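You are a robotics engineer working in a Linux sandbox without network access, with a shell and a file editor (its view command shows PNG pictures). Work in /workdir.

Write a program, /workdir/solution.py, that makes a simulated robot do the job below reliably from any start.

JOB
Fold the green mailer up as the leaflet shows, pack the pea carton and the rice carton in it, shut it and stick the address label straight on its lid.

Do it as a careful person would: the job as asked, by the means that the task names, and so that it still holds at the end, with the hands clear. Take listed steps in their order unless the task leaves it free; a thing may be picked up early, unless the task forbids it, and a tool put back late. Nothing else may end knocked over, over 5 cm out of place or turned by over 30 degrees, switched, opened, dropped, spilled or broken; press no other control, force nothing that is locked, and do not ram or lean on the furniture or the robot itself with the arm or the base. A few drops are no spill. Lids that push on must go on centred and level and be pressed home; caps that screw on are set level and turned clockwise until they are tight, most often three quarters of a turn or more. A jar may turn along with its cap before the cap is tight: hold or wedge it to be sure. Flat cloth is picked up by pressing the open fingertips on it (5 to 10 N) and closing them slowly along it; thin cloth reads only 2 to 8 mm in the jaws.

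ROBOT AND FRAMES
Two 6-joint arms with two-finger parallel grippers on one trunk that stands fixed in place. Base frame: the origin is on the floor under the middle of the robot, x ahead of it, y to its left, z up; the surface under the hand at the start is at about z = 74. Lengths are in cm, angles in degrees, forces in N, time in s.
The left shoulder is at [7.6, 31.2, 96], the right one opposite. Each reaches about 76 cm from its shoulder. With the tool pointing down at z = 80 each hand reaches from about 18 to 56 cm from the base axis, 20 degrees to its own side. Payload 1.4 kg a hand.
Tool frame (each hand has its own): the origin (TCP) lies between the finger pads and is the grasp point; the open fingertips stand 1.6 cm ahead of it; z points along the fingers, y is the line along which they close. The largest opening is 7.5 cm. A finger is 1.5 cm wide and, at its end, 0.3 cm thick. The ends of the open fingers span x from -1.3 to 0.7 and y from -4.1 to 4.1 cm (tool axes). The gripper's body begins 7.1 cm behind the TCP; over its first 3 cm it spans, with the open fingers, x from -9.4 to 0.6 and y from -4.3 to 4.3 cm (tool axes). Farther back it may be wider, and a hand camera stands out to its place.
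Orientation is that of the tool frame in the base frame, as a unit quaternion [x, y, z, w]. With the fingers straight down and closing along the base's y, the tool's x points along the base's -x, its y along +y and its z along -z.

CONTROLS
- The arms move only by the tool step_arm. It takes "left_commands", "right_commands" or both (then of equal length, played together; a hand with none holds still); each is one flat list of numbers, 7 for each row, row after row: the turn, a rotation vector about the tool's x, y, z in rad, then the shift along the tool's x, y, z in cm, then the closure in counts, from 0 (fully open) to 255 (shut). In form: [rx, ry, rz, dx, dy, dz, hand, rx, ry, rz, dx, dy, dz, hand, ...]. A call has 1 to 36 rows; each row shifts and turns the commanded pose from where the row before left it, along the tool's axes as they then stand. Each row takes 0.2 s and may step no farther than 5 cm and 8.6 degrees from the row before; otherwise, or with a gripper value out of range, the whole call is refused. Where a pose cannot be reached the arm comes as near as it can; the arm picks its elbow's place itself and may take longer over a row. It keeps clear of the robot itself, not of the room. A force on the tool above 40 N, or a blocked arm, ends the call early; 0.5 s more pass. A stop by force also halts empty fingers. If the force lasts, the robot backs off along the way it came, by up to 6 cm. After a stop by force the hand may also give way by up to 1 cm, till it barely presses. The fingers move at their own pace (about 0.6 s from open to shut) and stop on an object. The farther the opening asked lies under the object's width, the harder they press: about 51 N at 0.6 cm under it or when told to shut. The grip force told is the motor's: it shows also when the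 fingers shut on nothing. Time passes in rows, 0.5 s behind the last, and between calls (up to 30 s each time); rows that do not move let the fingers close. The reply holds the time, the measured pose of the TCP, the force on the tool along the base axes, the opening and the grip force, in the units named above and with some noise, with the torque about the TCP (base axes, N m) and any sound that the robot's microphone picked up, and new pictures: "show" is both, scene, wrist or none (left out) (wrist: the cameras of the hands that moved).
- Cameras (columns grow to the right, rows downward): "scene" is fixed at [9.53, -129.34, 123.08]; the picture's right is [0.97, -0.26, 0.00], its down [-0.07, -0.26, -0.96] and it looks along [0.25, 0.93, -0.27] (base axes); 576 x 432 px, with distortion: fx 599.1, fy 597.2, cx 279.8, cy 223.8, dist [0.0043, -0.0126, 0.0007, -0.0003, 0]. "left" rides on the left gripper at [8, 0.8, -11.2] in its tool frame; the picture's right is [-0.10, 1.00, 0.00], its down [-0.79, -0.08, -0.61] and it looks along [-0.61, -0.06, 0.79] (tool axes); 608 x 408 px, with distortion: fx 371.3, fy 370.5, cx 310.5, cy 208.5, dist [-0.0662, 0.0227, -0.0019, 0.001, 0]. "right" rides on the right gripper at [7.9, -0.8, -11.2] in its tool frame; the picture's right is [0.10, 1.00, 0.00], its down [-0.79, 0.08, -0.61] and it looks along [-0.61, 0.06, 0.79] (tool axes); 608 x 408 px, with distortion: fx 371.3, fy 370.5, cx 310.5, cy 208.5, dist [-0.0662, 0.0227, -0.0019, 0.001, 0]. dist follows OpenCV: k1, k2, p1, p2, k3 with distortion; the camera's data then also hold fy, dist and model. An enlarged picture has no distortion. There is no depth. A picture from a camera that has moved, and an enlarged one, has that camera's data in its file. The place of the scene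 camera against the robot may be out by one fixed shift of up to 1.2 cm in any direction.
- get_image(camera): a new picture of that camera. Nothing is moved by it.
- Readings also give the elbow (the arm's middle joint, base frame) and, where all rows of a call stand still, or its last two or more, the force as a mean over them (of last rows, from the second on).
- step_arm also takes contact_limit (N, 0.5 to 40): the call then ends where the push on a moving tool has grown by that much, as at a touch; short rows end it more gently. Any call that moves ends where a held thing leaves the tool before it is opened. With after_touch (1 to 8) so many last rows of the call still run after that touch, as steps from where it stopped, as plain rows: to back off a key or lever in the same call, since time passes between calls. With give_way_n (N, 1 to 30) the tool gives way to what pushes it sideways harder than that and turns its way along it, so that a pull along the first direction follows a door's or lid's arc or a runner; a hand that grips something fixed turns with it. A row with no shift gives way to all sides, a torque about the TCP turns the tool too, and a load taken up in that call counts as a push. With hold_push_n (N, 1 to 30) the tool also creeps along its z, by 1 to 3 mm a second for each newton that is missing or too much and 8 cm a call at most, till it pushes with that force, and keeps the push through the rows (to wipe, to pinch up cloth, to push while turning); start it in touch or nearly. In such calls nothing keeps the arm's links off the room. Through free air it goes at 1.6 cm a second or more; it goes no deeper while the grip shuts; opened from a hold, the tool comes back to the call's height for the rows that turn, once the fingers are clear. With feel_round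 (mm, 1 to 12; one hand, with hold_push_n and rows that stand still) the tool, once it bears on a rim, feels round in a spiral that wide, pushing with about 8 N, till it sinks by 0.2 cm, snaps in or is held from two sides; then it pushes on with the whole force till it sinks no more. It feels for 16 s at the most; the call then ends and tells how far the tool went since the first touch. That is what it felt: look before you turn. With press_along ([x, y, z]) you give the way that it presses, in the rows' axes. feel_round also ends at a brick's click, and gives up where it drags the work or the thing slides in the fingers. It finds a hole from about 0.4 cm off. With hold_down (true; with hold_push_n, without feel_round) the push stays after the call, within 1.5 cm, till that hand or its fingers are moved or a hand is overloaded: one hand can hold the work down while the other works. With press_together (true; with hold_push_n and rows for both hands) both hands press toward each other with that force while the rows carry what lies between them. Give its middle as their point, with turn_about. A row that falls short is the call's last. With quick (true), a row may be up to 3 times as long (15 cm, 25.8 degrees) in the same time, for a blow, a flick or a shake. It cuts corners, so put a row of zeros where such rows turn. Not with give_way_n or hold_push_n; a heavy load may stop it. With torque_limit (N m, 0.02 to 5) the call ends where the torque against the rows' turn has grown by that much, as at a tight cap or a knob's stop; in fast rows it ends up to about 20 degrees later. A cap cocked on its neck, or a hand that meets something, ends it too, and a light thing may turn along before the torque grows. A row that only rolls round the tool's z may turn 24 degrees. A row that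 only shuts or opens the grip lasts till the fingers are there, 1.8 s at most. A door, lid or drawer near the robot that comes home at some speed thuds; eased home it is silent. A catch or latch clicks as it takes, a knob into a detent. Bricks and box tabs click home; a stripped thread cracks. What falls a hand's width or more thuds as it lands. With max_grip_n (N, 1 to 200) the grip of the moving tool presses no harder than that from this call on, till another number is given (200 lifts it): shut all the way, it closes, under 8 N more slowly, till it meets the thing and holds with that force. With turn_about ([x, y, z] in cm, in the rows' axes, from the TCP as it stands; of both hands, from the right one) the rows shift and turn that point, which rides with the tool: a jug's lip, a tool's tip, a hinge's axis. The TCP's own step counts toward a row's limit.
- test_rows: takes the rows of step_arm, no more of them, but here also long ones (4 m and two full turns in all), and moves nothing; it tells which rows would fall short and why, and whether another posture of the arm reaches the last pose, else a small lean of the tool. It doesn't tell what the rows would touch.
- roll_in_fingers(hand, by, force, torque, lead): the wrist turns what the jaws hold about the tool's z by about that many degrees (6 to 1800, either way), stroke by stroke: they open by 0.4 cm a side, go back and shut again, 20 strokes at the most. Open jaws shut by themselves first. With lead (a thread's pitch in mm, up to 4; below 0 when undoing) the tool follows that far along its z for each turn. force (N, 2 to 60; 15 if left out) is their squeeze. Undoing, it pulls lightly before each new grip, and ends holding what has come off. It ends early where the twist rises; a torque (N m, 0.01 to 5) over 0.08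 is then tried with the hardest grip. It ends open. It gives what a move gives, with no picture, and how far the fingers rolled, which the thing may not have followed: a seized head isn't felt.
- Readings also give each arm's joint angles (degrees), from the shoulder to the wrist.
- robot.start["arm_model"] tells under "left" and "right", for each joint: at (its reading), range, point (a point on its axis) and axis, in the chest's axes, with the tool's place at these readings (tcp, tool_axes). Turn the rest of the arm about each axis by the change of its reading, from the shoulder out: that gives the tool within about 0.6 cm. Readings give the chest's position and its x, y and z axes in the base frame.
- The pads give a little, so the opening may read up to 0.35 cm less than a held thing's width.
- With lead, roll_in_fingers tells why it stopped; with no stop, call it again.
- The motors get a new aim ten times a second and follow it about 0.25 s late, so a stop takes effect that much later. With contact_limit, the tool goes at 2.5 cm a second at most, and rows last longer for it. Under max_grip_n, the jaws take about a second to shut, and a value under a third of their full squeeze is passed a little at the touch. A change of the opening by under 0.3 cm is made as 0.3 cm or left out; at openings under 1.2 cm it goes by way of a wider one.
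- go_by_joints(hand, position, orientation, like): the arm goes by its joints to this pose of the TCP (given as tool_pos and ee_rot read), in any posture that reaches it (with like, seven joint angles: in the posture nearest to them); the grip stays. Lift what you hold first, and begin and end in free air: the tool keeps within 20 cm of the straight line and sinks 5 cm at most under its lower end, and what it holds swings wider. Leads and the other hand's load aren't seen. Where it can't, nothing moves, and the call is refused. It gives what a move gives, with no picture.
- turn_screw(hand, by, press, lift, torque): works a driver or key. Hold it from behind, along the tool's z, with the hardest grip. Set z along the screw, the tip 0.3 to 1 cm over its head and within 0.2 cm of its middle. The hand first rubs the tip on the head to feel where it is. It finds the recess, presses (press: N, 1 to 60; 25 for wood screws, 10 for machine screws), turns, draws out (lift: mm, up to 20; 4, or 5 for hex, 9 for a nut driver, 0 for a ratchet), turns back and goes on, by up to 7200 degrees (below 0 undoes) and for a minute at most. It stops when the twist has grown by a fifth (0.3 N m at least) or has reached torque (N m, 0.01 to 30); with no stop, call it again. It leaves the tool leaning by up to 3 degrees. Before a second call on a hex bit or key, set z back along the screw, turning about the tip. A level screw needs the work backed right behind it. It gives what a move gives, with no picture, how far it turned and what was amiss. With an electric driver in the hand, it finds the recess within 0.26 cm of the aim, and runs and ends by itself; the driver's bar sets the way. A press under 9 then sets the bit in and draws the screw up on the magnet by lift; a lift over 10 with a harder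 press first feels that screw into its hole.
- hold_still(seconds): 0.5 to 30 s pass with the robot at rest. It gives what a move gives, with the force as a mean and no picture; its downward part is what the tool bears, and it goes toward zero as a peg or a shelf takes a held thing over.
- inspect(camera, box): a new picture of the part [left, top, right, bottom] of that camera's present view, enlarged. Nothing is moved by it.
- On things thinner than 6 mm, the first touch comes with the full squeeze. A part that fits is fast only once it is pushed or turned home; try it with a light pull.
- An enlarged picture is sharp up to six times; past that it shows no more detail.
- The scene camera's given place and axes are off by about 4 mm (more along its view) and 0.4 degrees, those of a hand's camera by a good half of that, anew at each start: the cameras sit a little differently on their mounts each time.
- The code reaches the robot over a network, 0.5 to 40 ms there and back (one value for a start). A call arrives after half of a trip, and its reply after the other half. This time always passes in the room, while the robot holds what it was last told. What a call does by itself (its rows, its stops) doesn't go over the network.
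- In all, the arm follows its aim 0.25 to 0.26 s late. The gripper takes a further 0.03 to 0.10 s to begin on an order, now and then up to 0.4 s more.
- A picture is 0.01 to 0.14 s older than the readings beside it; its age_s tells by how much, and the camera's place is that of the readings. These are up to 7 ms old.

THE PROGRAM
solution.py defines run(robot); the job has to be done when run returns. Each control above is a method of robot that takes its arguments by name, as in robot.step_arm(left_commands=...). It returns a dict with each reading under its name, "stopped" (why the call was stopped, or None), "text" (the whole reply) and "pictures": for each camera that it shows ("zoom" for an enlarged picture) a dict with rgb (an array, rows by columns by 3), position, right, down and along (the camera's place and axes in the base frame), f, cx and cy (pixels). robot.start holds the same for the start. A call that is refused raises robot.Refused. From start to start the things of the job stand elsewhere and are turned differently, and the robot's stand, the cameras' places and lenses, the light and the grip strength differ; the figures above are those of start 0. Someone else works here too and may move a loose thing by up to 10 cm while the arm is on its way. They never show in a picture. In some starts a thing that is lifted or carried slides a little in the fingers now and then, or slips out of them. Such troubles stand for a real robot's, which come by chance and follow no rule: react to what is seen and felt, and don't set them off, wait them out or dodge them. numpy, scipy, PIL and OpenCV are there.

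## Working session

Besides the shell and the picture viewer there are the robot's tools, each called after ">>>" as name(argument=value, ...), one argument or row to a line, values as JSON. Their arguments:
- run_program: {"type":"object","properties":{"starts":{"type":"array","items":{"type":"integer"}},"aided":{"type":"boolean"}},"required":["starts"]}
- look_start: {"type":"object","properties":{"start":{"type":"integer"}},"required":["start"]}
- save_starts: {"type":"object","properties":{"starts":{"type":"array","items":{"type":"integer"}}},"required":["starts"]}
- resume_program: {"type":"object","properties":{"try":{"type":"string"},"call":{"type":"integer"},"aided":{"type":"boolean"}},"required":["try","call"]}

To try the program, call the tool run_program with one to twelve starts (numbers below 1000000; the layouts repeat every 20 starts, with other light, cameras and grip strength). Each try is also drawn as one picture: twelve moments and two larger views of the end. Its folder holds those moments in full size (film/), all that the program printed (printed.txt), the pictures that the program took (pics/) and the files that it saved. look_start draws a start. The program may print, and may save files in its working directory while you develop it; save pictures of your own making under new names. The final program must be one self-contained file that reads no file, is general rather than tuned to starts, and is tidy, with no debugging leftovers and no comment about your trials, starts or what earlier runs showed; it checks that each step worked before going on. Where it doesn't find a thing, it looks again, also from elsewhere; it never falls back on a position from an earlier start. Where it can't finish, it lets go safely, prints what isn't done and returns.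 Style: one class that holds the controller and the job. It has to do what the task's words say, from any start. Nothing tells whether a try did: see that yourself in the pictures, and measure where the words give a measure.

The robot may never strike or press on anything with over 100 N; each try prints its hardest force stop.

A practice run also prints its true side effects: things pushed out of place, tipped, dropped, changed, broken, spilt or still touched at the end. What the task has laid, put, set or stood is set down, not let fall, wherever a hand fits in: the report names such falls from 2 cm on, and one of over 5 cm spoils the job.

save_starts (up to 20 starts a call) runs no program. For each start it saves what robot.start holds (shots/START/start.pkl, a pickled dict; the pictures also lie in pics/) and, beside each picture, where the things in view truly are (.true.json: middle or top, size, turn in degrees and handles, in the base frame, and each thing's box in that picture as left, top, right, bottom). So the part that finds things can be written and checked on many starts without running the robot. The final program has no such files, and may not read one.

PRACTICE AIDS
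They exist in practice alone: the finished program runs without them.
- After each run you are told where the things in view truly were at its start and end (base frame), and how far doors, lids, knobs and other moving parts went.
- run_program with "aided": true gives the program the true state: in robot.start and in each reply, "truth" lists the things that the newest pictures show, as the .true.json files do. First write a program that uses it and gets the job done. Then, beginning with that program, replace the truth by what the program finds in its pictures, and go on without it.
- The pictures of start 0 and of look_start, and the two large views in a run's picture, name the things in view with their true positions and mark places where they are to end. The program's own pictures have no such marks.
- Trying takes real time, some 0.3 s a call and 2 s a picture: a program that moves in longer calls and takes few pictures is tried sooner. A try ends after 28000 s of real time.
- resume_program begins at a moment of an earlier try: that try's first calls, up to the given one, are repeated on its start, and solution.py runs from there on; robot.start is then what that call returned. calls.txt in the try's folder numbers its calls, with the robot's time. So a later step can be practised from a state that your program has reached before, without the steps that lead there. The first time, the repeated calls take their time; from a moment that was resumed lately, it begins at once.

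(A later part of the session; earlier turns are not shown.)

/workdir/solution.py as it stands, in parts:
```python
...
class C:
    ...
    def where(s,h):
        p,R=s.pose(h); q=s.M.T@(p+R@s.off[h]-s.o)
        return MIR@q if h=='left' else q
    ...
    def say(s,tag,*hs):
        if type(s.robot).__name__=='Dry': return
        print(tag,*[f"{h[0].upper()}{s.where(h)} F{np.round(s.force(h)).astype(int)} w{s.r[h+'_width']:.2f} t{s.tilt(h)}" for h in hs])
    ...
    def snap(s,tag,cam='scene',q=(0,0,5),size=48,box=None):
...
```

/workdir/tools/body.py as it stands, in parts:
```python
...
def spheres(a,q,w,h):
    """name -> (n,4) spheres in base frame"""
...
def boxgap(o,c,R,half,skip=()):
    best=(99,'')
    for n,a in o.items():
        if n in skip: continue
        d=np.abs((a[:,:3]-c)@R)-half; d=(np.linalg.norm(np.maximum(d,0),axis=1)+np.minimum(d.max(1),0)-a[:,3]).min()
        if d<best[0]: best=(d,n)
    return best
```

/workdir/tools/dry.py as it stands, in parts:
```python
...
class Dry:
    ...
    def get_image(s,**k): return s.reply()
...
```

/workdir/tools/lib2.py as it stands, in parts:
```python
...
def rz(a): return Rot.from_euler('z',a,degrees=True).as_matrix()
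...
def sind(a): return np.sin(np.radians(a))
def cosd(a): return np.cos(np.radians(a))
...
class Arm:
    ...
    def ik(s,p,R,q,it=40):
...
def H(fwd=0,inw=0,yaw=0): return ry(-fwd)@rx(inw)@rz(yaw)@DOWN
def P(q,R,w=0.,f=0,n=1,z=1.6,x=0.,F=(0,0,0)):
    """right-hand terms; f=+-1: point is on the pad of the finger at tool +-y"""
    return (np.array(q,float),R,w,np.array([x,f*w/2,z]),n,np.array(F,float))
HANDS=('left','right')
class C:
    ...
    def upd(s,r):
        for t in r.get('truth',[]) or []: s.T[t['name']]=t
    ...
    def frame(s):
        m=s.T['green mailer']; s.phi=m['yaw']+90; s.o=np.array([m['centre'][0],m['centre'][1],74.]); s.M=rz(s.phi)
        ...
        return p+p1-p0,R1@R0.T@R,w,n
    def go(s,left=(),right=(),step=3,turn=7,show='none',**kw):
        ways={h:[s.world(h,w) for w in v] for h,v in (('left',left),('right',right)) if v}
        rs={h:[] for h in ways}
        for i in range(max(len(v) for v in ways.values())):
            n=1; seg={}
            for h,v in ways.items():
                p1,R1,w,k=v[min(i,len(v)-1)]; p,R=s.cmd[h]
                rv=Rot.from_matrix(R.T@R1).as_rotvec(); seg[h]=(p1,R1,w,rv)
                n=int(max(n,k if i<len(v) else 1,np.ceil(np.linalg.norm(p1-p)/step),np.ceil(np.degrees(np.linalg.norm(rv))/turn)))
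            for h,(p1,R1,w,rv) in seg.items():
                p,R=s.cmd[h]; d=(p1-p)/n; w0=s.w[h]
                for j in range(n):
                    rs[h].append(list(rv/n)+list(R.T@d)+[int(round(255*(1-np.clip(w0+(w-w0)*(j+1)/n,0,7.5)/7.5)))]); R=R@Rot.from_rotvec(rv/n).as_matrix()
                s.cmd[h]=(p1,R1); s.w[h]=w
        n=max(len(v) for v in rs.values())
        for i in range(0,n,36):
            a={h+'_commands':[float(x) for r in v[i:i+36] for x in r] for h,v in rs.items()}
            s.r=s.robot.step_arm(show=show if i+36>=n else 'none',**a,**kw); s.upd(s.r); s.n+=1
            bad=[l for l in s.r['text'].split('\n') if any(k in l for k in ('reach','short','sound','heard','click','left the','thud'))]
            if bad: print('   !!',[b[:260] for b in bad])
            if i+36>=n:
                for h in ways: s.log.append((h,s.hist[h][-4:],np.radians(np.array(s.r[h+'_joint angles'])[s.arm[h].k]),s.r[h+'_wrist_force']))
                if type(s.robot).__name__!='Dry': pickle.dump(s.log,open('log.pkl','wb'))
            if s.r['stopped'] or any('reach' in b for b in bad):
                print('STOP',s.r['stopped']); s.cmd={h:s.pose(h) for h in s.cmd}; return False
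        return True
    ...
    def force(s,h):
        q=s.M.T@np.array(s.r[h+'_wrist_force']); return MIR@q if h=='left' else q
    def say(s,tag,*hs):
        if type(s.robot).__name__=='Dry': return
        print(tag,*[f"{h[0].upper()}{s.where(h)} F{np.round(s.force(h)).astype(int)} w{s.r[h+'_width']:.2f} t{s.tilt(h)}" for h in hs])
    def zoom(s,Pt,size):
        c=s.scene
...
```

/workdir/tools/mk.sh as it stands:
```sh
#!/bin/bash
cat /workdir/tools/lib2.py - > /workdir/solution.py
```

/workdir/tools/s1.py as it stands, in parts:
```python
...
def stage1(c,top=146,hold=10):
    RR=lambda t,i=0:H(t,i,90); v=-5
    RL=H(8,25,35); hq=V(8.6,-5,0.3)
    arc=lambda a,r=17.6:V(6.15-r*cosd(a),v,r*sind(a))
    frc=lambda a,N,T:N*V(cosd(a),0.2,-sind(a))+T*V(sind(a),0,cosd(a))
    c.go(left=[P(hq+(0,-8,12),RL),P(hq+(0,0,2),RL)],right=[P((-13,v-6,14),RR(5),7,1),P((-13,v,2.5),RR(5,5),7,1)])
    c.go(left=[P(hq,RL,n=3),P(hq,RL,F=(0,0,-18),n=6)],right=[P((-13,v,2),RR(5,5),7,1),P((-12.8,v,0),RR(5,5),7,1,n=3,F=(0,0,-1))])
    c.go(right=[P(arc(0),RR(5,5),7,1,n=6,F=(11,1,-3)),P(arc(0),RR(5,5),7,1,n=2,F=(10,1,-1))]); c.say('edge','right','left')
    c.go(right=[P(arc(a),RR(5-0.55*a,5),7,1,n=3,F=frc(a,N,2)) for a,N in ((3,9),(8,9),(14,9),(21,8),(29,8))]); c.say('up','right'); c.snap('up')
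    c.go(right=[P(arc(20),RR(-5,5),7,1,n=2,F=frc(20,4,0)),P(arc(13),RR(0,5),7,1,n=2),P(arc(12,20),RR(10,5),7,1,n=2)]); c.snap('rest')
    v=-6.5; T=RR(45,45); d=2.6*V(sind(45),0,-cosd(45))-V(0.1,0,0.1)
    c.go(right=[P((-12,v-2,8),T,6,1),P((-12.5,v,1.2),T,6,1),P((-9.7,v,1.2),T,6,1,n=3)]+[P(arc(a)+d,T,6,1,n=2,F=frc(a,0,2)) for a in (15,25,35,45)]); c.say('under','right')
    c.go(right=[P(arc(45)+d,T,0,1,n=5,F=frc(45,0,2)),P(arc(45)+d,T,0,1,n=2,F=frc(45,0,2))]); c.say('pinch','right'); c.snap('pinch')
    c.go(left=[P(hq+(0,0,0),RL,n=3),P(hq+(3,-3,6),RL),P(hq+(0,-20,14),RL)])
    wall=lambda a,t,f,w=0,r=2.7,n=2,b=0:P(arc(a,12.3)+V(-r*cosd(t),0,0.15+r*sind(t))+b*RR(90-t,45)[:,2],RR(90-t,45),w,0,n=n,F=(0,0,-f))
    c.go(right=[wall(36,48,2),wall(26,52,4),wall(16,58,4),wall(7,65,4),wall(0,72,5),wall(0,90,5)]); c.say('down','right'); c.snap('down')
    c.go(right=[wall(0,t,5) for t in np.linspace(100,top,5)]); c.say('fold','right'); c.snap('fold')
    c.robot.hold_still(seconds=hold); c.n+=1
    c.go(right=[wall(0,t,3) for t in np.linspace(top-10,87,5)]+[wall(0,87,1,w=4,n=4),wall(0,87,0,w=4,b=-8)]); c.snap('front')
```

```bash
cd /workdir/tools; cat > ev.py <<'EOF'
import sys,pickle; sys.path.insert(0,'/workdir/tools')
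from body import *
import lib2; from lib2 import H,sind,cosd,rz,MIR
st=pickle.load(open('/workdir/shots/9/start.pkl','rb')); AR={h:Arm(st,h) for h in('left','right')}
def V(*a): return np.array(a,float)
def pose(h,q,R,w=0,f=0,o=(39,0),phi=0,q0=None):
    off=V(0,f*w/2,1.6); q=V(*q)
    if h=='left': q=MIR@q; R=MIR@R@MIR; off=MIR@off
    M=rz(phi); R=M@R; p=V(*o,74)+M@q-R@off; a=AR[h]
    j,e,m=a.ik(p,R,a.q0 if q0 is None else q0,150)
    if q0 is None and (e>0.1 or m.min()<0):
        j=a.q0; R0=a.R0; rv=Rot.from_matrix(R0.T@R).as_rotvec()
        for t in np.linspace(.1,1,10): j,e,m=a.ik(a.tcp+(p-a.tcp)*t,R0@Rot.from_rotvec(rv*t).as_matrix(),j,60)
    S=spheres(a,j,w,h)
    plat=boxgap(S,V(5,0,82.5),np.eye(3),V(12,45,2.5),('upper','fore'))
    low=min((s[:,2]-s[:,3]).min()-74 for n,s in S.items() if n!='finger')
    return dict(q=j,e=e,m=m.min() if e<0.1 else -99,j=m.argmin()+1,plat=plat[0],low=low,S=S)
def brief(r): return 'm%4.0f j%d pl%4.1f lo%4.1f'%(r['m'],r['j'],r['plat'],r['low'])
EOF
python - <<'EOF'
from ev import *
print(np.degrees(AR['right'].rng).round())
for y in (0,6):
  for x in (37,40,43):
    for d in (35,45,55):
        o=(x,y); s=''
        for th in (50,60): s+=' | '+brief(pose('right',(-9.7,-6.5,1.2),H(90-th,d,90),6,1,o))
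        q0=None
        for t in (90,120,140,150):
            r=pose('right',(-6.15-2.7*cosd(t),-6.5,.15+2.7*sind(t)),H(90-t,d,90),0,0,o,q0=q0); q0=r['q']
            if t>130: s+=' | '+brief(r)
        print(o,d,s)
EOF
```

```text
[[-148.  173.]
 [ -88.  118.]
 [   2.  175.]
 [ -88.   88.]
 [   2.  178.]
 [-118.  118.]]
(37, 0) 35  | m  10 j3 pl 0.8 lo 5.5 | m  16 j3 pl 2.6 lo 6.4 | m   9 j4 pl16.1 lo 2.9 | m -11 j4 pl16.4 lo 1.1
(37, 0) 45  | m   6 j3 pl 0.8 lo 4.5 | m  11 j3 pl 2.6 lo 4.3 | m  18 j4 pl16.0 lo 1.8 | m   0 j4 pl16.4 lo 0.7
(37, 0) 55  | m  -5 j4 pl 0.7 lo 2.5 | m   9 j3 pl 2.7 lo 2.1 | m  23 j5 pl15.8 lo 0.1 | m  11 j4 pl16.2 lo-0.5
(40, 0) 35  | m  15 j3 pl 3.8 lo 5.5 | m  21 j3 pl 5.6 lo 6.4 | m  -1 j4 pl19.0 lo 2.9 | m -99 j4 pl19.2 lo 1.3
(40, 0) 45  | m  11 j3 pl 3.0 lo 4.5 | m  17 j3 pl 5.5 lo 4.3 | m   9 j4 pl18.9 lo 1.8 | m -12 j4 pl19.3 lo 0.7
(40, 0) 55  | m   5 j4 pl 2.1 lo 2.5 | m  15 j3 pl 4.8 lo 2.1 | m  21 j4 pl18.8 lo 0.1 | m   1 j4 pl19.1 lo-0.5
(43, 0) 35  | m  20 j3 pl 5.4 lo 5.5 | m  26 j3 pl 8.5 lo 6.4 | m -22 j4 pl21.9 lo 3.0 | m -99 j4 pl19.8 lo 1.7
(43, 0) 45  | m  17 j3 pl 4.7 lo 4.5 | m  23 j3 pl 7.7 lo 4.3 | m  -2 j4 pl21.9 lo 1.8 | m -99 j4 pl21.4 lo 0.9
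(43, 0) 55  | m  14 j4 pl 4.1 lo 2.5 | m  22 j3 pl 7.0 lo 2.1 | m  11 j4 pl21.7 lo 0.1 | m -12 j4 pl22.1 lo-0.5
(37, 6) 35  | m  22 j3 pl 0.8 lo 5.5 | m  27 j3 pl 2.6 lo 6.4 | m  11 j4 pl16.1 lo 2.9 | m -15 j4 pl16.4 lo 1.1
(37, 6) 45  | m  17 j3 pl 0.8 lo 4.5 | m  21 j3 pl 2.6 lo 4.3 | m  27 j4 pl16.0 lo 1.8 | m   6 j4 pl16.4 lo 0.7
(37, 6) 55  | m   4 j4 pl 0.7 lo 2.5 | m  17 j3 pl 2.7 lo 2.1 | m  20 j5 pl15.8 lo 0.1 | m  16 j5 pl16.2 lo-0.5
(40, 6) 35  | m  26 j3 pl 3.8 lo 5.5 | m  31 j3 pl 5.6 lo 6.4 | m  -2 j4 pl19.0 lo 2.9 | m -99 j4 pl17.9 lo 1.5
(40, 6) 45  | m  21 j3 pl 3.2 lo 4.5 | m  26 j3 pl 5.5 lo 4.3 | m  16 j4 pl18.9 lo 1.8 | m -10 j4 pl19.3 lo 0.7
(40, 6) 55  | m  11 j4 pl 2.4 lo 2.5 | m  23 j3 pl 4.9 lo 2.1 | m  20 j5 pl18.8 lo 0.1 | m  15 j4 pl19.1 lo-0.5
(43, 6) 35  | m  30 j3 pl 5.6 lo 5.5 | m  36 j3 pl 8.6 lo 6.4 | m -99 j4 pl20.8 lo 3.1 | m -99 j4 pl19.0 lo 1.8
(43, 6) 45  | m  26 j3 pl 5.0 lo 4.5 | m  31 j3 pl 7.9 lo 4.3 | m   2 j4 pl21.9 lo 1.8 | m -99 j4 pl20.7 lo 1.0
(43, 6) 55  | m  17 j4 pl 4.0 lo 2.5 | m  28 j3 pl 6.7 lo 2.1 | m  21 j5 pl21.7 lo 0.1 | m  -1 j4 pl22.1 lo-0.5
```

```bash
cd /workdir; python - <<'EOF'
s=open('tools/lib2.py').read()
s=s.replace("""    def go(s,left=(),right=(),step=3,turn=7,show='none',**kw):
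""","""    def use(s,h): s.A=h; s.B=HANDS[h=='left']
    def go(s,A=(),B=(),left=(),right=(),step=3,turn=7,show='none',**kw):
        if A or B: left,right=(A,B) if s.A=='left' else (B,A)
""")
s=s.replace("""        if type(s.robot).__name__=='Dry': return
        print(tag,""","""        if type(s.robot).__name__=='Dry': return
        hs=[getattr(s,h) if len(h)==1 else h for h in hs]
        print(tag,""")
open('tools/lib2.py','w').write(s)
s=open('tools/s1.py').read()
s=s.replace("left=[","B=[").replace("right=[","A=[").replace("'right'","'A'").replace("'left'","'B'")
s=s.replace("    RR=lambda","    c.use('right' if c.o[1]>0 else 'left')\n    RR=lambda")
s=s.replace("T=RR(45,45); d=2.6*V(sind(45),0,-cosd(45))","T=RR(34,45); d=2.6*V(sind(34),0,-cosd(34))").replace("P((-9.7,v,1.2)","P((-10,v,1.2)").replace("(15,25,35,45)","(15,25,36,48)").replace("arc(45)+d","arc(48)+d").replace("frc(45,","frc(48,")
s=s.replace("wall(36,48,2),wall(26,52,4),wall(16,58,4),wall(7,65,4),wall(0,72,5)","wall(38,60,3),wall(28,65,4),wall(17,70,4),wall(7,75,4),wall(0,80,5)")
open('tools/s1.py','w').write(s)
EOF
(cat tools/s1.py; echo "
def run(robot):
    c=C(robot); stage1(c)") | tools/mk.sh; cd tools; python dry.py 38,4,-4 42.6,-6.7,2 38.3,8.2,3| grep -v '^--' | head -60
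```

```text
== 38,4,-4
  call 6: right platform 0.3 body r10
t 43
== 42.6,-6.7,2
  call 10: left joint -3.5 j4 r9
t 43
== 38.3,8.2,3
t 43
```

>>> run_program(
  starts=[19,3],
  aided=true,
)

```text
start 19: the program ran to its end; ended at 45 s after 19 calls; force stops 0; side effects: none; picture: runs/030_start19/film.png
truly, at the start (base frame, cm): green mailer middle [38.3, 8.2, 74.1], turned -87.0 degrees; pea carton middle [39.3, 53.1, 76.3], turned -167.0 degrees; green mailer inside top [38.7, 8.2, 74.3], turned -87.0 degrees; rice carton middle [41.1, 42.3, 76.3], turned -174.0 degrees; address label middle [36.8, -31.3, 82.4], turned -93.0 degrees; green mailer right front ear middle [30.4, -5.0, 74.1], turned to -0.0 degrees (shut 90.0, open 0.0); green mailer front wall middle [29.5, 7.7, 74.1], turned to 0.0 degrees (shut 90.0, open 0.0); green mailer right outer wall middle [39.1, -4.8, 74.1], turned to 0.0 degrees (shut 90.0, open 0.0); green mailer right wall top middle [39.2, -7.8, 74.1], turned to 0.0 degrees (shut 90.0, open 0.0); green mailer right inner wall middle [39.4, -10.7, 74.1], turned to 0.0 degrees (shut 90.0, open 0.0); green mailer left front ear middle [28.9, 20.3, 74.1], turned to -0.0 degrees (shut 90.0, open 0.0); green mailer left wall top middle [37.4, 24.1, 74.1], turned to 0.0 degrees (shut 90.0, open 0.0); green mailer left inner wall middle [37.2, 27.1, 74.1], turned to 0.0 degrees (shut 90.0, open 0.0); green mailer left outer wall middle [37.5, 21.2, 74.1], turned to 0.0 degrees (shut 90.0, open 0.0); green mailer right back ear middle [47.7, -4.0, 74.1], turned to 0.0 degrees (shut 90.0, open 0.0); green mailer left back ear middle [46.2, 21.4, 74.1], turned to 0.0 degrees (shut 90.0, open 0.0)
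truly, at the end (base frame, cm): green mailer middle [40.1, 7.1, 74.2], turned -77.0 degrees; pea carton middle [39.3, 53.1, 76.3], turned -167.0 degrees; green mailer inside top [40.5, 7.2, 74.3], turned -77.0 degrees; rice carton middle [41.1, 42.3, 76.3], turned -174.0 degrees; address label middle [36.8, -31.3, 82.4], turned -93.0 degrees; green mailer right front ear middle [34.4, -7.2, 74.2], turned to 0.0 degrees (shut 90.0, open 0.0); green mailer front wall middle [31.5, 5.2, 74.1], turned to 0.0 degrees (shut 90.0, open 0.0); green mailer right outer wall middle [42.9, -5.6, 74.2], turned to 0.1 degrees (shut 90.0, open 0.0); green mailer right wall top middle [43.6, -8.5, 74.2], turned to -0.0 degrees (shut 90.0, open 0.0); green mailer right inner wall middle [44.2, -11.4, 74.2], turned to -0.0 degrees (shut 90.0, open 0.0); parcel goods board middle [40.2, 47.7, 75.9], turned -170.0 degrees; green mailer left inner wall middle [36.0, 25.6, 74.2], turned to -0.0 degrees (shut 90.0, open 0.0); green mailer left back ear middle [45.8, 21.4, 74.2], turned to 0.2 degrees (shut 90.0, open 0.0); green mailer left wall top middle [36.6, 22.7, 74.2], turned to -0.0 degrees (shut 90.0, open 0.0); green mailer right back ear middle [51.3, -3.4, 74.2], turned to 0.2 degrees (shut 90.0, open 0.0); green mailer left lid wing middle [54.9, 21.8, 74.2], turned to 0.3 degrees (shut 90.0, open 0.0)
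truly, parts that move: green mailer right front ear turns from 90 (shut) to 0 (open) degrees: -0 at the start, -0 to -0 on the way, 0 at the end; green mailer front wall turns from 90 (shut) to 0 (open) degrees: 0 at the start, -0.1 to 0 on the way, 0 at the end; green mailer right outer wall turns from 90 (shut) to 0 (open) degrees: 0 at the start, 0 to 0.1 on the way, 0.1 at the end; green mailer right wall top turns from 90 (shut) to 0 (open) degrees: 0 at the start, 0 to 0 on the way, -0 at the end; green mailer right inner wall turns from 90 (shut) to 0 (open) degrees: 0 at the start, 0 to 0 on the way, -0 at the end; green mailer left front ear turns from 90 (shut) to 0 (open) degrees: -0 at the start, -0 to -0 on the way, 0 at the end; green mailer left wall top turns from 90 (shut) to 0 (open) degrees: 0 at the start, 0 to 0 on the way, -0 at the end; green mailer left inner wall turns from 90 (shut) to 0 (open) degrees: 0 at the start, 0 to 0 on the way, -0 at the end
edge R[-8.6 -4.3  0.2] F[-7 -3  1] w6.94 t[10  7] L[ 9.4 -5.3  0.1] F[ 1 -1 17] w0.00 t[10 24]
up R[-3.8 -3.5  7.9] F[-2 -2  0] w6.89 t[0 9]
[6] up  | 40.2 7.1 13.0 
[8] rest  | 40.2 7.1 13.0 
under R[-3.1 -6.3 11.5] F[ 0  1 -3] w5.99 t[38 45]
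pinch R[-3.  -6.2 11.9] F[ 3  1 -1] w0.00 t[38 45]
[11] pinch  | 40.2 7.1 13.0 
down R[-7.6 -8.3  0.9] F[-4 -2  1] w0.00 t[-2 41]
[14] down  | 40.2 7.1 13.0 
fold R[-4.  -6.9  0.8] F[-3  0  6] w0.00 t[-55  43]
[16] fold  | 40.2 7.1 13.0 
[19] front  | 40.1 7.1 13.0

start 3: the program ran to its end; ended at 44 s after 19 calls; force stops 0; side effects: none; picture: runs/030_start3/film.png
truly, at the start (base frame, cm): green mailer middle [42.6, -6.7, 74.1], turned -88.0 degrees; pea carton middle [46.2, 39.7, 76.3], turned -172.0 degrees; green mailer inside top [43.0, -6.6, 74.3], turned -88.0 degrees; rice carton middle [47.1, 28.8, 76.3], turned -179.0 degrees; address label middle [44.4, -45.5, 82.4], turned -83.0 degrees; green mailer right front ear middle [34.4, -19.7, 74.1], turned to -0.0 degrees (shut 90.0, open 0.0); green mailer right outer wall middle [43.1, -19.7, 74.1], turned to 0.0 degrees (shut 90.0, open 0.0); green mailer right wall top middle [43.2, -22.6, 74.1], turned to 0.0 degrees (shut 90.0, open 0.0); green mailer right inner wall middle [43.3, -25.6, 74.1], turned to 0.0 degrees (shut 90.0, open 0.0); green mailer front wall middle [33.8, -7.0, 74.1], turned to 0.0 degrees (shut 90.0, open 0.0); green mailer left front ear middle [33.4, 5.7, 74.1], turned to -0.0 degrees (shut 90.0, open 0.0); green mailer right back ear middle [51.7, -19.0, 74.1], turned to 0.0 degrees (shut 90.0, open 0.0); green mailer left inner wall middle [41.8, 12.2, 74.1], turned to 0.0 degrees (shut 90.0, open 0.0); green mailer left wall top middle [41.9, 9.3, 74.1], turned to 0.0 degrees (shut 90.0, open 0.0); green mailer left outer wall middle [42.1, 6.3, 74.1], turned to 0.0 degrees (shut 90.0, open 0.0); green mailer back wall middle [51.4, -6.3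, 74.1], turned to -0.0 degrees (shut 90.0, open 0.0)
truly, at the end (base frame, cm): green mailer middle [44.9, -7.0, 74.2], turned -92.0 degrees; pea carton middle [46.2, 39.7, 76.3], turned -172.0 degrees; green mailer inside top [45.3, -7.0, 74.3], turned -92.0 degrees; rice carton middle [47.1, 28.8, 76.3], turned -179.0 degrees; address label middle [44.4, -45.5, 82.4], turned -83.0 degrees; green mailer left front ear middle [36.7, 6.0, 74.2], turned to 0.1 degrees (shut 90.0, open 0.0); green mailer left outer wall middle [45.4, 6.0, 74.2], turned to 0.2 degrees (shut 90.0, open 0.0); green mailer left wall top middle [45.5, 9.0, 74.2], turned to -0.0 degrees (shut 90.0, open 0.0); green mailer left inner wall middle [45.6, 11.9, 74.2], turned to -0.0 degrees (shut 90.0, open 0.0); green mailer front wall middle [36.1, -6.7, 74.2], turned to -0.0 degrees (shut 90.0, open 0.0); label feeder middle [48.0, -45.0, 78.6], turned -83.0 degrees; green mailer right inner wall middle [44.3, -25.9, 74.2], turned to -0.0 degrees (shut 90.0, open 0.0); parcel label board middle [52.9, -44.4, 75.9], turned -83.0 degrees; green mailer right wall top middle [44.4, -23.0, 74.2], turned to -0.0 degrees (shut 90.0, open 0.0); green mailer right back ear middle [53.1, -20.0, 74.2], turned to 0.3 degrees (shut 90.0, open 0.0); green mailer left back ear middle [54.0, 5.4, 74.2], turned to 0.3 degrees (shut 90.0, open 0.0)
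truly, parts that move: green mailer right front ear turns from 90 (shut) to 0 (open) degrees: -0 at the start, -0 to -0 on the way, -0 at the end; green mailer right outer wall turns from 90 (shut) to 0 (open) degrees: 0 at the start, 0 to 0.6 on the way, 0.6 at the end; green mailer right wall top turns from 90 (shut) to 0 (open) degrees: 0 at the start, 0 to 0 on the way, -0 at the end; green mailer right inner wall turns from 90 (shut) to 0 (open) degrees: 0 at the start, 0 to 0 on the way, -0 at the end; green mailer front wall turns from 90 (shut) to 0 (open) degrees: 0 at the start, -0.4 to 0.5 on the way, -0 at the end; green mailer left front ear turns from 90 (shut) to 0 (open) degrees: -0 at the start, -0 to 0.1 on the way, 0.1 at the end; green mailer right back ear turns from 90 (shut) to 0 (open) degrees: 0 at the start, 0 to 0.3 on the way, 0.3 at the end; green mailer left inner wall turns from 90 (shut) to 0 (open) degrees: 0 at the start, 0 to 0 on the way, -0 at the end
edge L[-9.9 -6.1  0.2] F[-8 -3  2] w7.27 t[7 4] R[ 8.9 -5.5  0.1] F[ 0 -1 19] w0.00 t[ 8 24]
up L[-3.8 -3.6  7.9] F[-5 -6 -1] w7.20 t[0 9]
[6] up  | 43.8 -6.2 -2.0 
[8] rest  | 43.8 -6.2 -2.0 
under L[-3.1 -6.2 11.3] F[ 0  1 -2] w6.00 t[38 46]
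pinch L[-2.9 -6.3 11.8] F[ 2  0 -2] w0.00 t[37 46]
[11] pinch  | 43.8 -6.2 -2.0 
down L[-7.9 -8.   1.2] F[-4 -2  3] w0.00 t[-3 42]
[14] down  | 44.0 -6.4 -2.0 
fold L[-3.5 -6.3  1.3] F[-13  -3   8] w0.00 t[-54  46]
[16] fold  | 45.2 -7.1 -2.0 
[19] front  | 44.9 -7.0 -2.0
```

```bash
cd /workdir; tools/mk.sh <<'EOF'
def V(*a): return np.array(a,float)
def run(robot):
    c=C(robot); c.use('right' if c.o[1]>0 else 'left'); B=(380,110,540,220) if c.A=='right' else (90,110,250,220)
    RR=lambda t,i=0:H(t,i,90); v=-3.5
    RL=H(5,30,20); hq=V(8.6,-3,0.3); u0=[6.15]
    arc=lambda a,r=17.6:V(u0[0]-r*cosd(a),v,r*sind(a))
    frc=lambda a,N,T:N*V(cosd(a),0.25,-sind(a))+T*V(sind(a),0,cosd(a))
    c.go(B=[P(hq+(0,-8,12),RL),P(hq+(0,0,2),RL)],A=[P((-13,v-6,14),RR(5),7,1),P((-13,v,2.5),RR(3,5),7,1)])
    c.go(B=[P(hq,RL,n=3),P(hq,RL,F=(0,0,-26),n=8)],A=[P((-13,v,2),RR(3,5),7,1),P((-12.8,v,0),RR(3,5),7,1,n=3,F=(0,0,-1))])
    c.go(A=[P(arc(0),RR(3,5),7,1,n=6,F=(10,2,-3))]); c.say('edge','A','B'); c.snap('edge',c.A,box=B)
    u0[0]=c.where(c.A)[0]+17.6
    for a,N in ((3,9),(8,9),(14,9),(21,8),(29,8),(38,7)):
        c.go(A=[P(arc(a),RR(3-0.3*a,5),7,1,n=3,F=frc(a,N,2))]); c.say(f'{a}','A'); c.snap(f'{a}',c.A,box=B); print('   z',c.T['green mailer front wall']['centre'][2])
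    c.say('end','B')
EOF
cd tools; sed -i "s/; print('   z',c.T\['green mailer front wall'\]\['centre'\]\[2\])/; print('   z',c.T.get('green mailer front wall',{}).get('centre',[0,0,0])[2])/" ../solution.py; python dry.py 38,4,-4 42.6,-6.7,2 38.3,8.2,3| grep -v '^--\|^  *z' | head -60
```

```text
== 38,4,-4
  call 4: arms 2.1 fore-m5 r2; touch 0.9 m4-body r2
  call 5: arms 2.3 fore-m5 r0; touch 0.7 m4-body r2
  call 6: arms 2.9 fore-m5 r0; touch 0.6 m4-finger r2
  call 7: touch 0.7 m4-finger r0
  call 8: touch 1.0 m4-finger r0
t 15
== 42.6,-6.7,2
  call 4: touch 0.7 finger-m4 r2
  call 5: touch 0.7 finger-m4 r2
  call 6: touch 0.7 finger-m4 r0
  call 7: touch 0.9 finger-m4 r0
  call 8: left ik -0.9 r2
  call 9: left ik -2.9 r2
t 15
== 38.3,8.2,3
  call 4: arms 2.5 fore-m5 r2
  call 5: arms 2.6 fore-m5 r0
  call 6: touch 0.9 m4-body r2
  call 7: touch 1.0 m4-body r0
  call 9: right ik -1.6 r2; right joint -0.0 j4 r2
t 15
```

>>> run_program(
  starts=[19,3],
  aided=true,
)

```text
start 19: the program ran to its end; ended at 16 s after 17 calls; force stops 0; side effects: parcel back is still touched; picture: runs/031_start19/film.png
truly, at the start (base frame, cm): green mailer middle [38.3, 8.2, 74.1], turned -87.0 degrees; pea carton middle [39.3, 53.1, 76.3], turned -167.0 degrees; green mailer inside top [38.7, 8.2, 74.3], turned -87.0 degrees; rice carton middle [41.1, 42.3, 76.3], turned -174.0 degrees; address label middle [36.8, -31.3, 82.4], turned -93.0 degrees; green mailer right front ear middle [30.4, -5.0, 74.1], turned to -0.0 degrees (shut 90.0, open 0.0); green mailer front wall middle [29.5, 7.7, 74.1], turned to 0.0 degrees (shut 90.0, open 0.0); green mailer right outer wall middle [39.1, -4.8, 74.1], turned to 0.0 degrees (shut 90.0, open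 0.0); green mailer right wall top middle [39.2, -7.8, 74.1], turned to 0.0 degrees (shut 90.0, open 0.0); green mailer right inner wall middle [39.4, -10.7, 74.1], turned to 0.0 degrees (shut 90.0, open 0.0); green mailer left front ear middle [28.9, 20.3, 74.1], turned to -0.0 degrees (shut 90.0, open 0.0); green mailer left wall top middle [37.4, 24.1, 74.1], turned to 0.0 degrees (shut 90.0, open 0.0); green mailer left inner wall middle [37.2, 27.1, 74.1], turned to 0.0 degrees (shut 90.0, open 0.0); green mailer left outer wall middle [37.5, 21.2, 74.1], turned to 0.0 degrees (shut 90.0, open 0.0); green mailer right back ear middle [47.7, -4.0, 74.1], turned to 0.0 degrees (shut 90.0, open 0.0); green mailer left back ear middle [46.2, 21.4, 74.1], turned to 0.0 degrees (shut 90.0, open 0.0)
truly, at the end (base frame, cm): green mailer middle [38.4, 8.1, 74.2], turned -86.0 degrees; pea carton middle [39.3, 53.1, 76.3], turned -167.0 degrees; green mailer inside top [38.8, 8.1, 74.3], turned -86.0 degrees; rice carton middle [41.1, 42.3, 76.3], turned -174.0 degrees; address label middle [36.8, -31.3, 82.4], turned -93.0 degrees; green mailer back wall middle [47.2, 8.7, 74.1], turned to 0.0 degrees (shut 90.0, open 0.0); green mailer left back ear middle [46.2, 21.4, 74.2], turned to 0.1 degrees (shut 90.0, open 0.0); green mailer lid middle [55.8, 9.3, 74.2], turned to 0.1 degrees (shut 90.0, open 0.0); green mailer left lid wing middle [55.3, 20.4, 74.2], turned to 0.1 degrees (shut 90.0, open 0.0); green mailer left outer wall middle [37.5, 21.1, 74.2], turned to 0.6 degrees (shut 90.0, open 0.0); green mailer front wall middle [29.7, 7.5, 74.2], turned to 0.9 degrees (shut 90.0, open 0.0); green mailer left wall top middle [37.3, 24.1, 74.2], turned to -0.0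 degrees (shut 90.0, open 0.0); green mailer right outer wall middle [39.3, -4.9, 74.2], turned to 0.3 degrees (shut 90.0, open 0.0); green mailer right back ear middle [48.0, -4.0, 74.2], turned to 0.1 degrees (shut 90.0, open 0.0); green mailer right lid wing middle [56.8, -1.8, 74.2], turned to 0.1 degrees (shut 90.0, open 0.0); green mailer tuck flap middle [64.1, 9.9, 74.2], turned to -0.0 degrees (shut 90.0, open 0.0)
truly, parts that move: green mailer right front ear turns from 90 (shut) to 0 (open) degrees: -0 at the start, -0 to -0 on the way, -0 at the end; green mailer front wall turns from 90 (shut) to 0 (open) degrees: 0 at the start, 0 to 0.9 on the way, 0.9 at the end; green mailer right outer wall turns from 90 (shut) to 0 (open) degrees: 0 at the start, 0 to 0.3 on the way, 0.3 at the end; green mailer right wall top turns from 90 (shut) to 0 (open) degrees: 0 at the start, 0 to 0 on the way, -0 at the end; green mailer right inner wall turns from 90 (shut) to 0 (open) degrees: 0 at the start, 0 to 0 on the way, 0 at the end; green mailer left front ear turns from 90 (shut) to 0 (open) degrees: -0 at the start, -0 to -0 on the way, -0 at the end; green mailer left wall top turns from 90 (shut) to 0 (open) degrees: 0 at the start, 0 to 0 on the way, -0 at the end; green mailer left inner wall turns from 90 (shut) to 0 (open) degrees: 0 at the start, 0 to 0 on the way, 0 at the end
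edge R[-10.4  -2.3   0.2] F[-12  -4   2] w6.97 t[6 7] L[ 8.5 -3.3 -0. ] F[ 0 -1 26] w0.00 t[ 5 29]
[5] edge  | 38.4 8.1 4.0 
3 R[-6.7 -1.5  1.8] F[-2 -2 -1] w6.89 t[ 9 10]
[7] 3  | 38.4 8.1 4.0 
   z 74.2
8 R[-3.9 -1.1  3.2] F[-2 -3 -1] w6.89 t[13 10]
[9] 8  | 38.4 8.1 4.0 
   z 74.2
14 R[-3.5 -1.2  4.5] F[ 0  1 -1] w6.89 t[12 10]
[11] 14  | 38.4 8.1 4.0 
   z 74.2
21 R[-3.5 -1.6  6.6] F[-2 -3  0] w6.89 t[ 8 10]
[13] 21  | 38.4 8.1 4.0 
   z 74.2
29 R[-2.8 -1.8  8.2] F[-3 -3 -1] w6.89 t[ 6 10]
[15] 29  | 38.4 8.1 4.0 
   z 74.2
38 R[-2.1 -2.1 10. ] F[-3 -2  0] w6.89 t[1 9]
[17] 38  | 38.4 8.1 4.0 
   z 74.2
end L[ 8.5 -3.3 -0. ] F[-2 -1 27] w0.00 t[ 5 29]

start 3: the program ran to its end; ended at 17 s after 17 calls; force stops 0; side effects: parcel front is still touched; parcel back is still touched; picture: runs/031_start3/film.png
truly, at the start (base frame, cm): green mailer middle [42.6, -6.7, 74.1], turned -88.0 degrees; pea carton middle [46.2, 39.7, 76.3], turned -172.0 degrees; green mailer inside top [43.0, -6.6, 74.3], turned -88.0 degrees; rice carton middle [47.1, 28.8, 76.3], turned -179.0 degrees; address label middle [44.4, -45.5, 82.4], turned -83.0 degrees; green mailer right front ear middle [34.4, -19.7, 74.1], turned to -0.0 degrees (shut 90.0, open 0.0); green mailer right outer wall middle [43.1, -19.7, 74.1], turned to 0.0 degrees (shut 90.0, open 0.0); green mailer right wall top middle [43.2, -22.6, 74.1], turned to 0.0 degrees (shut 90.0, open 0.0); green mailer right inner wall middle [43.3, -25.6, 74.1], turned to 0.0 degrees (shut 90.0, open 0.0); green mailer front wall middle [33.8, -7.0, 74.1], turned to 0.0 degrees (shut 90.0, open 0.0); green mailer left front ear middle [33.4, 5.7, 74.1], turned to -0.0 degrees (shut 90.0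, open 0.0); green mailer right back ear middle [51.7, -19.0, 74.1], turned to 0.0 degrees (shut 90.0, open 0.0); green mailer left inner wall middle [41.8, 12.2, 74.1], turned to 0.0 degrees (shut 90.0, open 0.0); green mailer left wall top middle [41.9, 9.3, 74.1], turned to 0.0 degrees (shut 90.0, open 0.0); green mailer left outer wall middle [42.1, 6.3, 74.1], turned to 0.0 degrees (shut 90.0, open 0.0); green mailer back wall middle [51.4, -6.3, 74.1], turned to -0.0 degrees (shut 90.0, open 0.0)
truly, at the end (base frame, cm): green mailer middle [43.9, -6.5, 77.7], turned -88.0 degrees; pea carton middle [46.2, 39.7, 76.3], turned -172.0 degrees; green mailer inside top [44.3, -6.5, 77.6], turned -88.0 degrees; rice carton middle [47.1, 28.8, 76.3], turned -179.0 degrees; address label middle [44.4, -45.5, 82.4], turned -83.0 degrees; green mailer back wall middle [51.6, -6.3, 74.2], turned to 35.5 degrees (shut 90.0, open 0.0); green mailer front wall middle [36.9, -6.7, 83.0], turned to 5.2 degrees (shut 90.0, open 0.0); green mailer right back ear middle [51.8, -19.0, 74.2], turned to 0.2 degrees (shut 90.0, open 0.0); green mailer left front ear middle [36.6, 6.0, 83.0], turned to 0.0 degrees (shut 90.0, open 0.0); green mailer lid middle [60.2, -6.1, 74.1], turned to 0.1 degrees (shut 90.0, open 0.0); green mailer right outer wall middle [44.4, -19.5, 77.9], turned to 3.8 degrees (shut 90.0, open 0.0); green mailer right lid wing middle [60.7, -17.2, 74.2], turned to 0.3 degrees (shut 90.0, open 0.0); green mailer left outer wall middle [43.6, 6.4, 77.8], turned to 2.4 degrees (shut 90.0, open 0.0); green mailer right wall top middle [44.6, -22.5, 78.0], turned to -0.0 degrees (shut 90.0, open 0.0); green mailer left wall top middle [43.6, 9.4, 77.9], turned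 to -0.0 degrees (shut 90.0, open 0.0); green mailer right inner wall middle [44.8, -25.4, 78.2], turned to -0.0 degrees (shut 90.0, open 0.0)
truly, parts that move: green mailer right front ear turns from 90 (shut) to 0 (open) degrees: -0 at the start, -0 to -0 on the way, 0 at the end; green mailer right outer wall turns from 90 (shut) to 0 (open) degrees: 0 at the start, 0 to 3.8 on the way, 3.8 at the end; green mailer right wall top turns from 90 (shut) to 0 (open) degrees: 0 at the start, 0 to 0 on the way, -0 at the end; green mailer right inner wall turns from 90 (shut) to 0 (open) degrees: 0 at the start, 0 to 0 on the way, -0 at the end; green mailer front wall turns from 90 (shut) to 0 (open) degrees: 0 at the start, -0.1 to 5.2 on the way, 5.2 at the end; green mailer left front ear turns from 90 (shut) to 0 (open) degrees: -0 at the start, -0 to -0 on the way, 0 at the end; green mailer right back ear turns from 90 (shut) to 0 (open) degrees: 0 at the start, 0 to 0.2 on the way, 0.2 at the end; green mailer left inner wall turns from 90 (shut) to 0 (open) degrees: 0 at the start, 0 to 0 on the way, 0 at the end
edge L[-11.4  -3.5   0.2] F[-14  -5   4] w7.08 t[3 5] R[ 8.1 -3.4 -0.2] F[-2 -1 28] w0.00 t[ 4 29]
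[5] edge  | 42.6 -6.7 2.0 
3 L[-11.3  -3.6   0.8] F[-11  -5  -1] w7.06 t[2 5]
[7] 3  | 42.7 -6.6 2.0 2
   z 74.5
8 L[-11.2  -3.6   2.1] F[-10  -4  -2] w7.06 t[1 5]
[9] 8 bw=6 | 42.7 -6.6 2.0 6
   z 75.6
14 L[-10.9  -3.7   3.9] F[-11  -4   0] w7.06 t[-1  5]
[11] 14 bw=11 fw=3 | 42.8 -6.6 2.0 11
   z 77.1
21 L[-10.2  -3.7   6.3] F[-11  -5   0] w7.06 t[-3  5]
[13] 21 bw=18 fw=5 | 43.0 -6.6 2.0 18
   z 79.1
29 L[-9.2 -3.7  8.5] F[-16 -10   1] w7.06 t[-5  5]
[15] 29 bw=26 fw=5 row=3 | 43.4 -6.6 2.0 26
   z 81.0
38 L[-7.6 -3.8 10.8] F[-11  -7   1] w7.06 t[-8  5]
[17] 38 bw=36 fw=5 row=4 | 43.9 -6.5 2.0 36
   z 83.0
end R[ 8.2 -3.4 -0.2] F[-1  0 28] w0.00 t[ 4 29]
```

```bash
cd /workdir; cat runs/031_start19/calls.txt | head -8; python -c "
import cv2,numpy as np,glob
f=[sorted(glob.glob(f'runs/031_start{s}/pics/*zoom*.png')) for s in (19,3)]
ims=[cv2.resize(cv2.imread(x),(600,412)) for x in (f[0][0],f[0][1],f[1][0],f[1][3])]
cv2.imwrite('/tmp/a.png',np.vstack([np.hstack(ims[:2]),np.hstack(ims[2:])]))"
```

```text
1 0.1 s get_image
2 4.4 s step_arm
3 7.6 s step_arm
4 9.3 s step_arm
5 9.3 s inspect
6 10.4 s step_arm
7 10.4 s inspect
8 11.6 s step_arm
```

View /tmp/a.png

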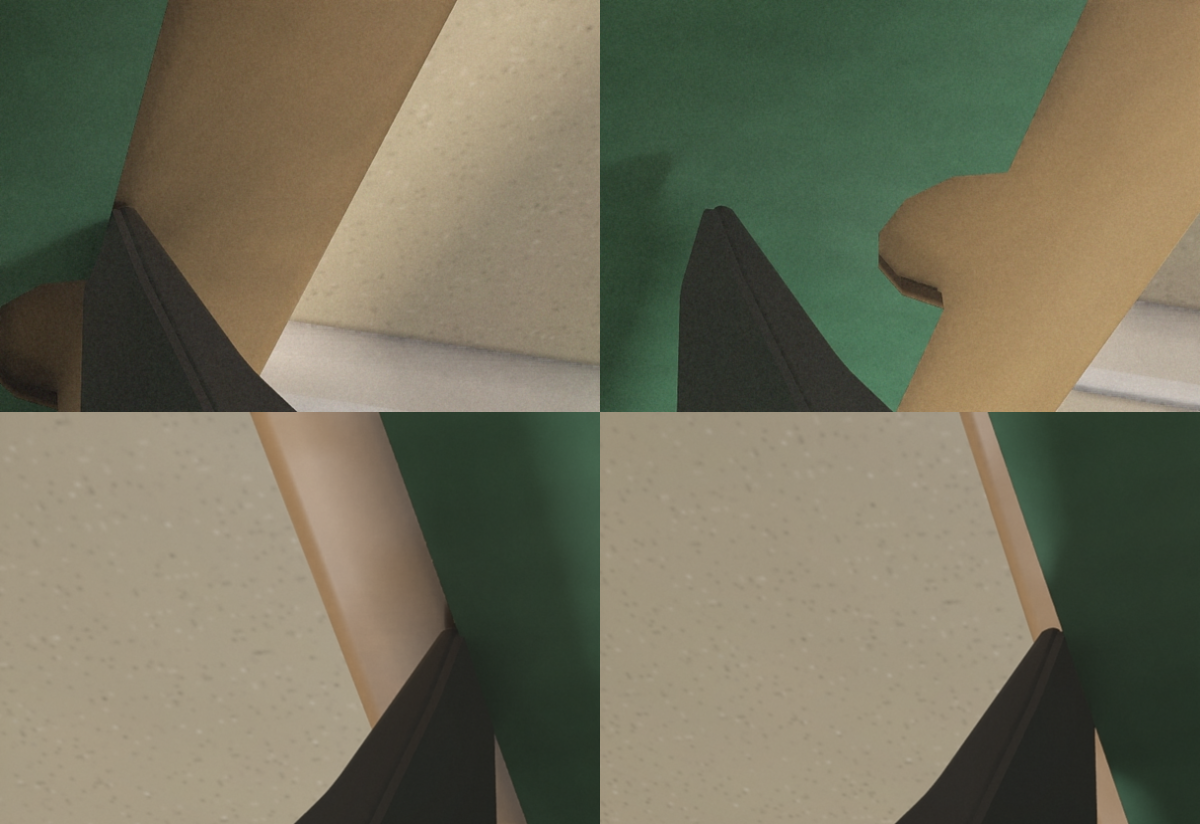

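```bash
cd /workdir; tools/mk.sh <<'EOF'
def V(*a): return np.array(a,float)
def run(robot):
    c=C(robot); c.use('right' if c.o[1]>0 else 'left')
    RR=lambda t,i=0:H(t,i,90); v=-5
    RL=H(5,30,20); hq=V(8.6,-3,0.3); out=[]
    c.go(B=[P(hq+(0,-8,12),RL),P(hq+(0,0,2),RL)],A=[P((-13,v-6,14),RR(5),7,1),P((-13,v,2.5),RR(3,5),7,1)])
    c.go(B=[P(hq,RL,n=3),P(hq,RL,F=(0,0,-27),n=8)])
    for i in (0,6):
      for N in (5,8,12):
        c.upd(robot.get_image(camera='scene')) if type(robot).__name__!='Dry' else 0; c.frame(); l=f'i{i} N{N}:'
        for t in (0,4,8,13):
            R=RR(t,i); e=(-11.45,v,0)
            c.go(A=[P((-13,v,1.2),R,7,1),P((-12.6,v,0),R,7,1,n=3,F=(0,0,-1)),P(e,R,7,1,n=4,F=(N+2,0.2*N,-2)),P(e,R,7,1,n=2,F=(N,0.2*N,-1))])
            a=c.where(c.A); f=c.force(c.A)
            c.go(A=[P((-11.3,v,2.6),R,7,1,n=7,F=(N,0.2*N,1.5))]); b=c.where(c.A)
            l+=f' | t{t} {a[0]:.1f},{a[2]:.1f} F{f[0]:.0f},{f[2]:.0f} d{b[0]-a[0]:.1f}'+('OK' if b[0]-a[0]<0.7 else '  ')
            c.go(A=[P((-11.45,v,0.8),R,7,1,n=3,F=(2,0,0)),P((-13,v,1.2),R,7,1)])
        out.append(l)
    print('\n'.join(out))
EOF
cd tools; python dry.py 38,4,-4 | grep -v '^--\|^  *z' | cut -c1-100| head -10
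```

```text
== 38,4,-4
  call 16: arms 2.8 fore-m5 r6
  call 27: arms 2.2 fore-m5 r8
  call 28: arms 2.2 fore-m5 r6
  call 29: arms 2.8 fore-m5 r0
  call 30: arms 2.9 fore-m5 r8
  call 31: arms 2.6 fore-m5 r6
i0 N5: | t0 -8.3,-0.2 F-1,1 d0.1OK | t4 -8.4,-0.1 F-1,1 d0.2OK | t8 -8.5,0.1 F-1,1 d0.3OK | t13 -8.6
i0 N8: | t0 -6.3,0.1 F-1,1 d0.1OK | t4 -6.4,0.4 F-1,1 d0.2OK | t8 -6.6,0.6 F-1,1 d0.2OK | t13 -6.8,0
i0 N12: | t0 -3.6,0.8 F-1,1 d0.1OK | t4 -3.8,1.2 F-1,1 d0.1OK | t8 -4.1,1.4 F-1,1 d0.2OK | t13 -4.4,
```

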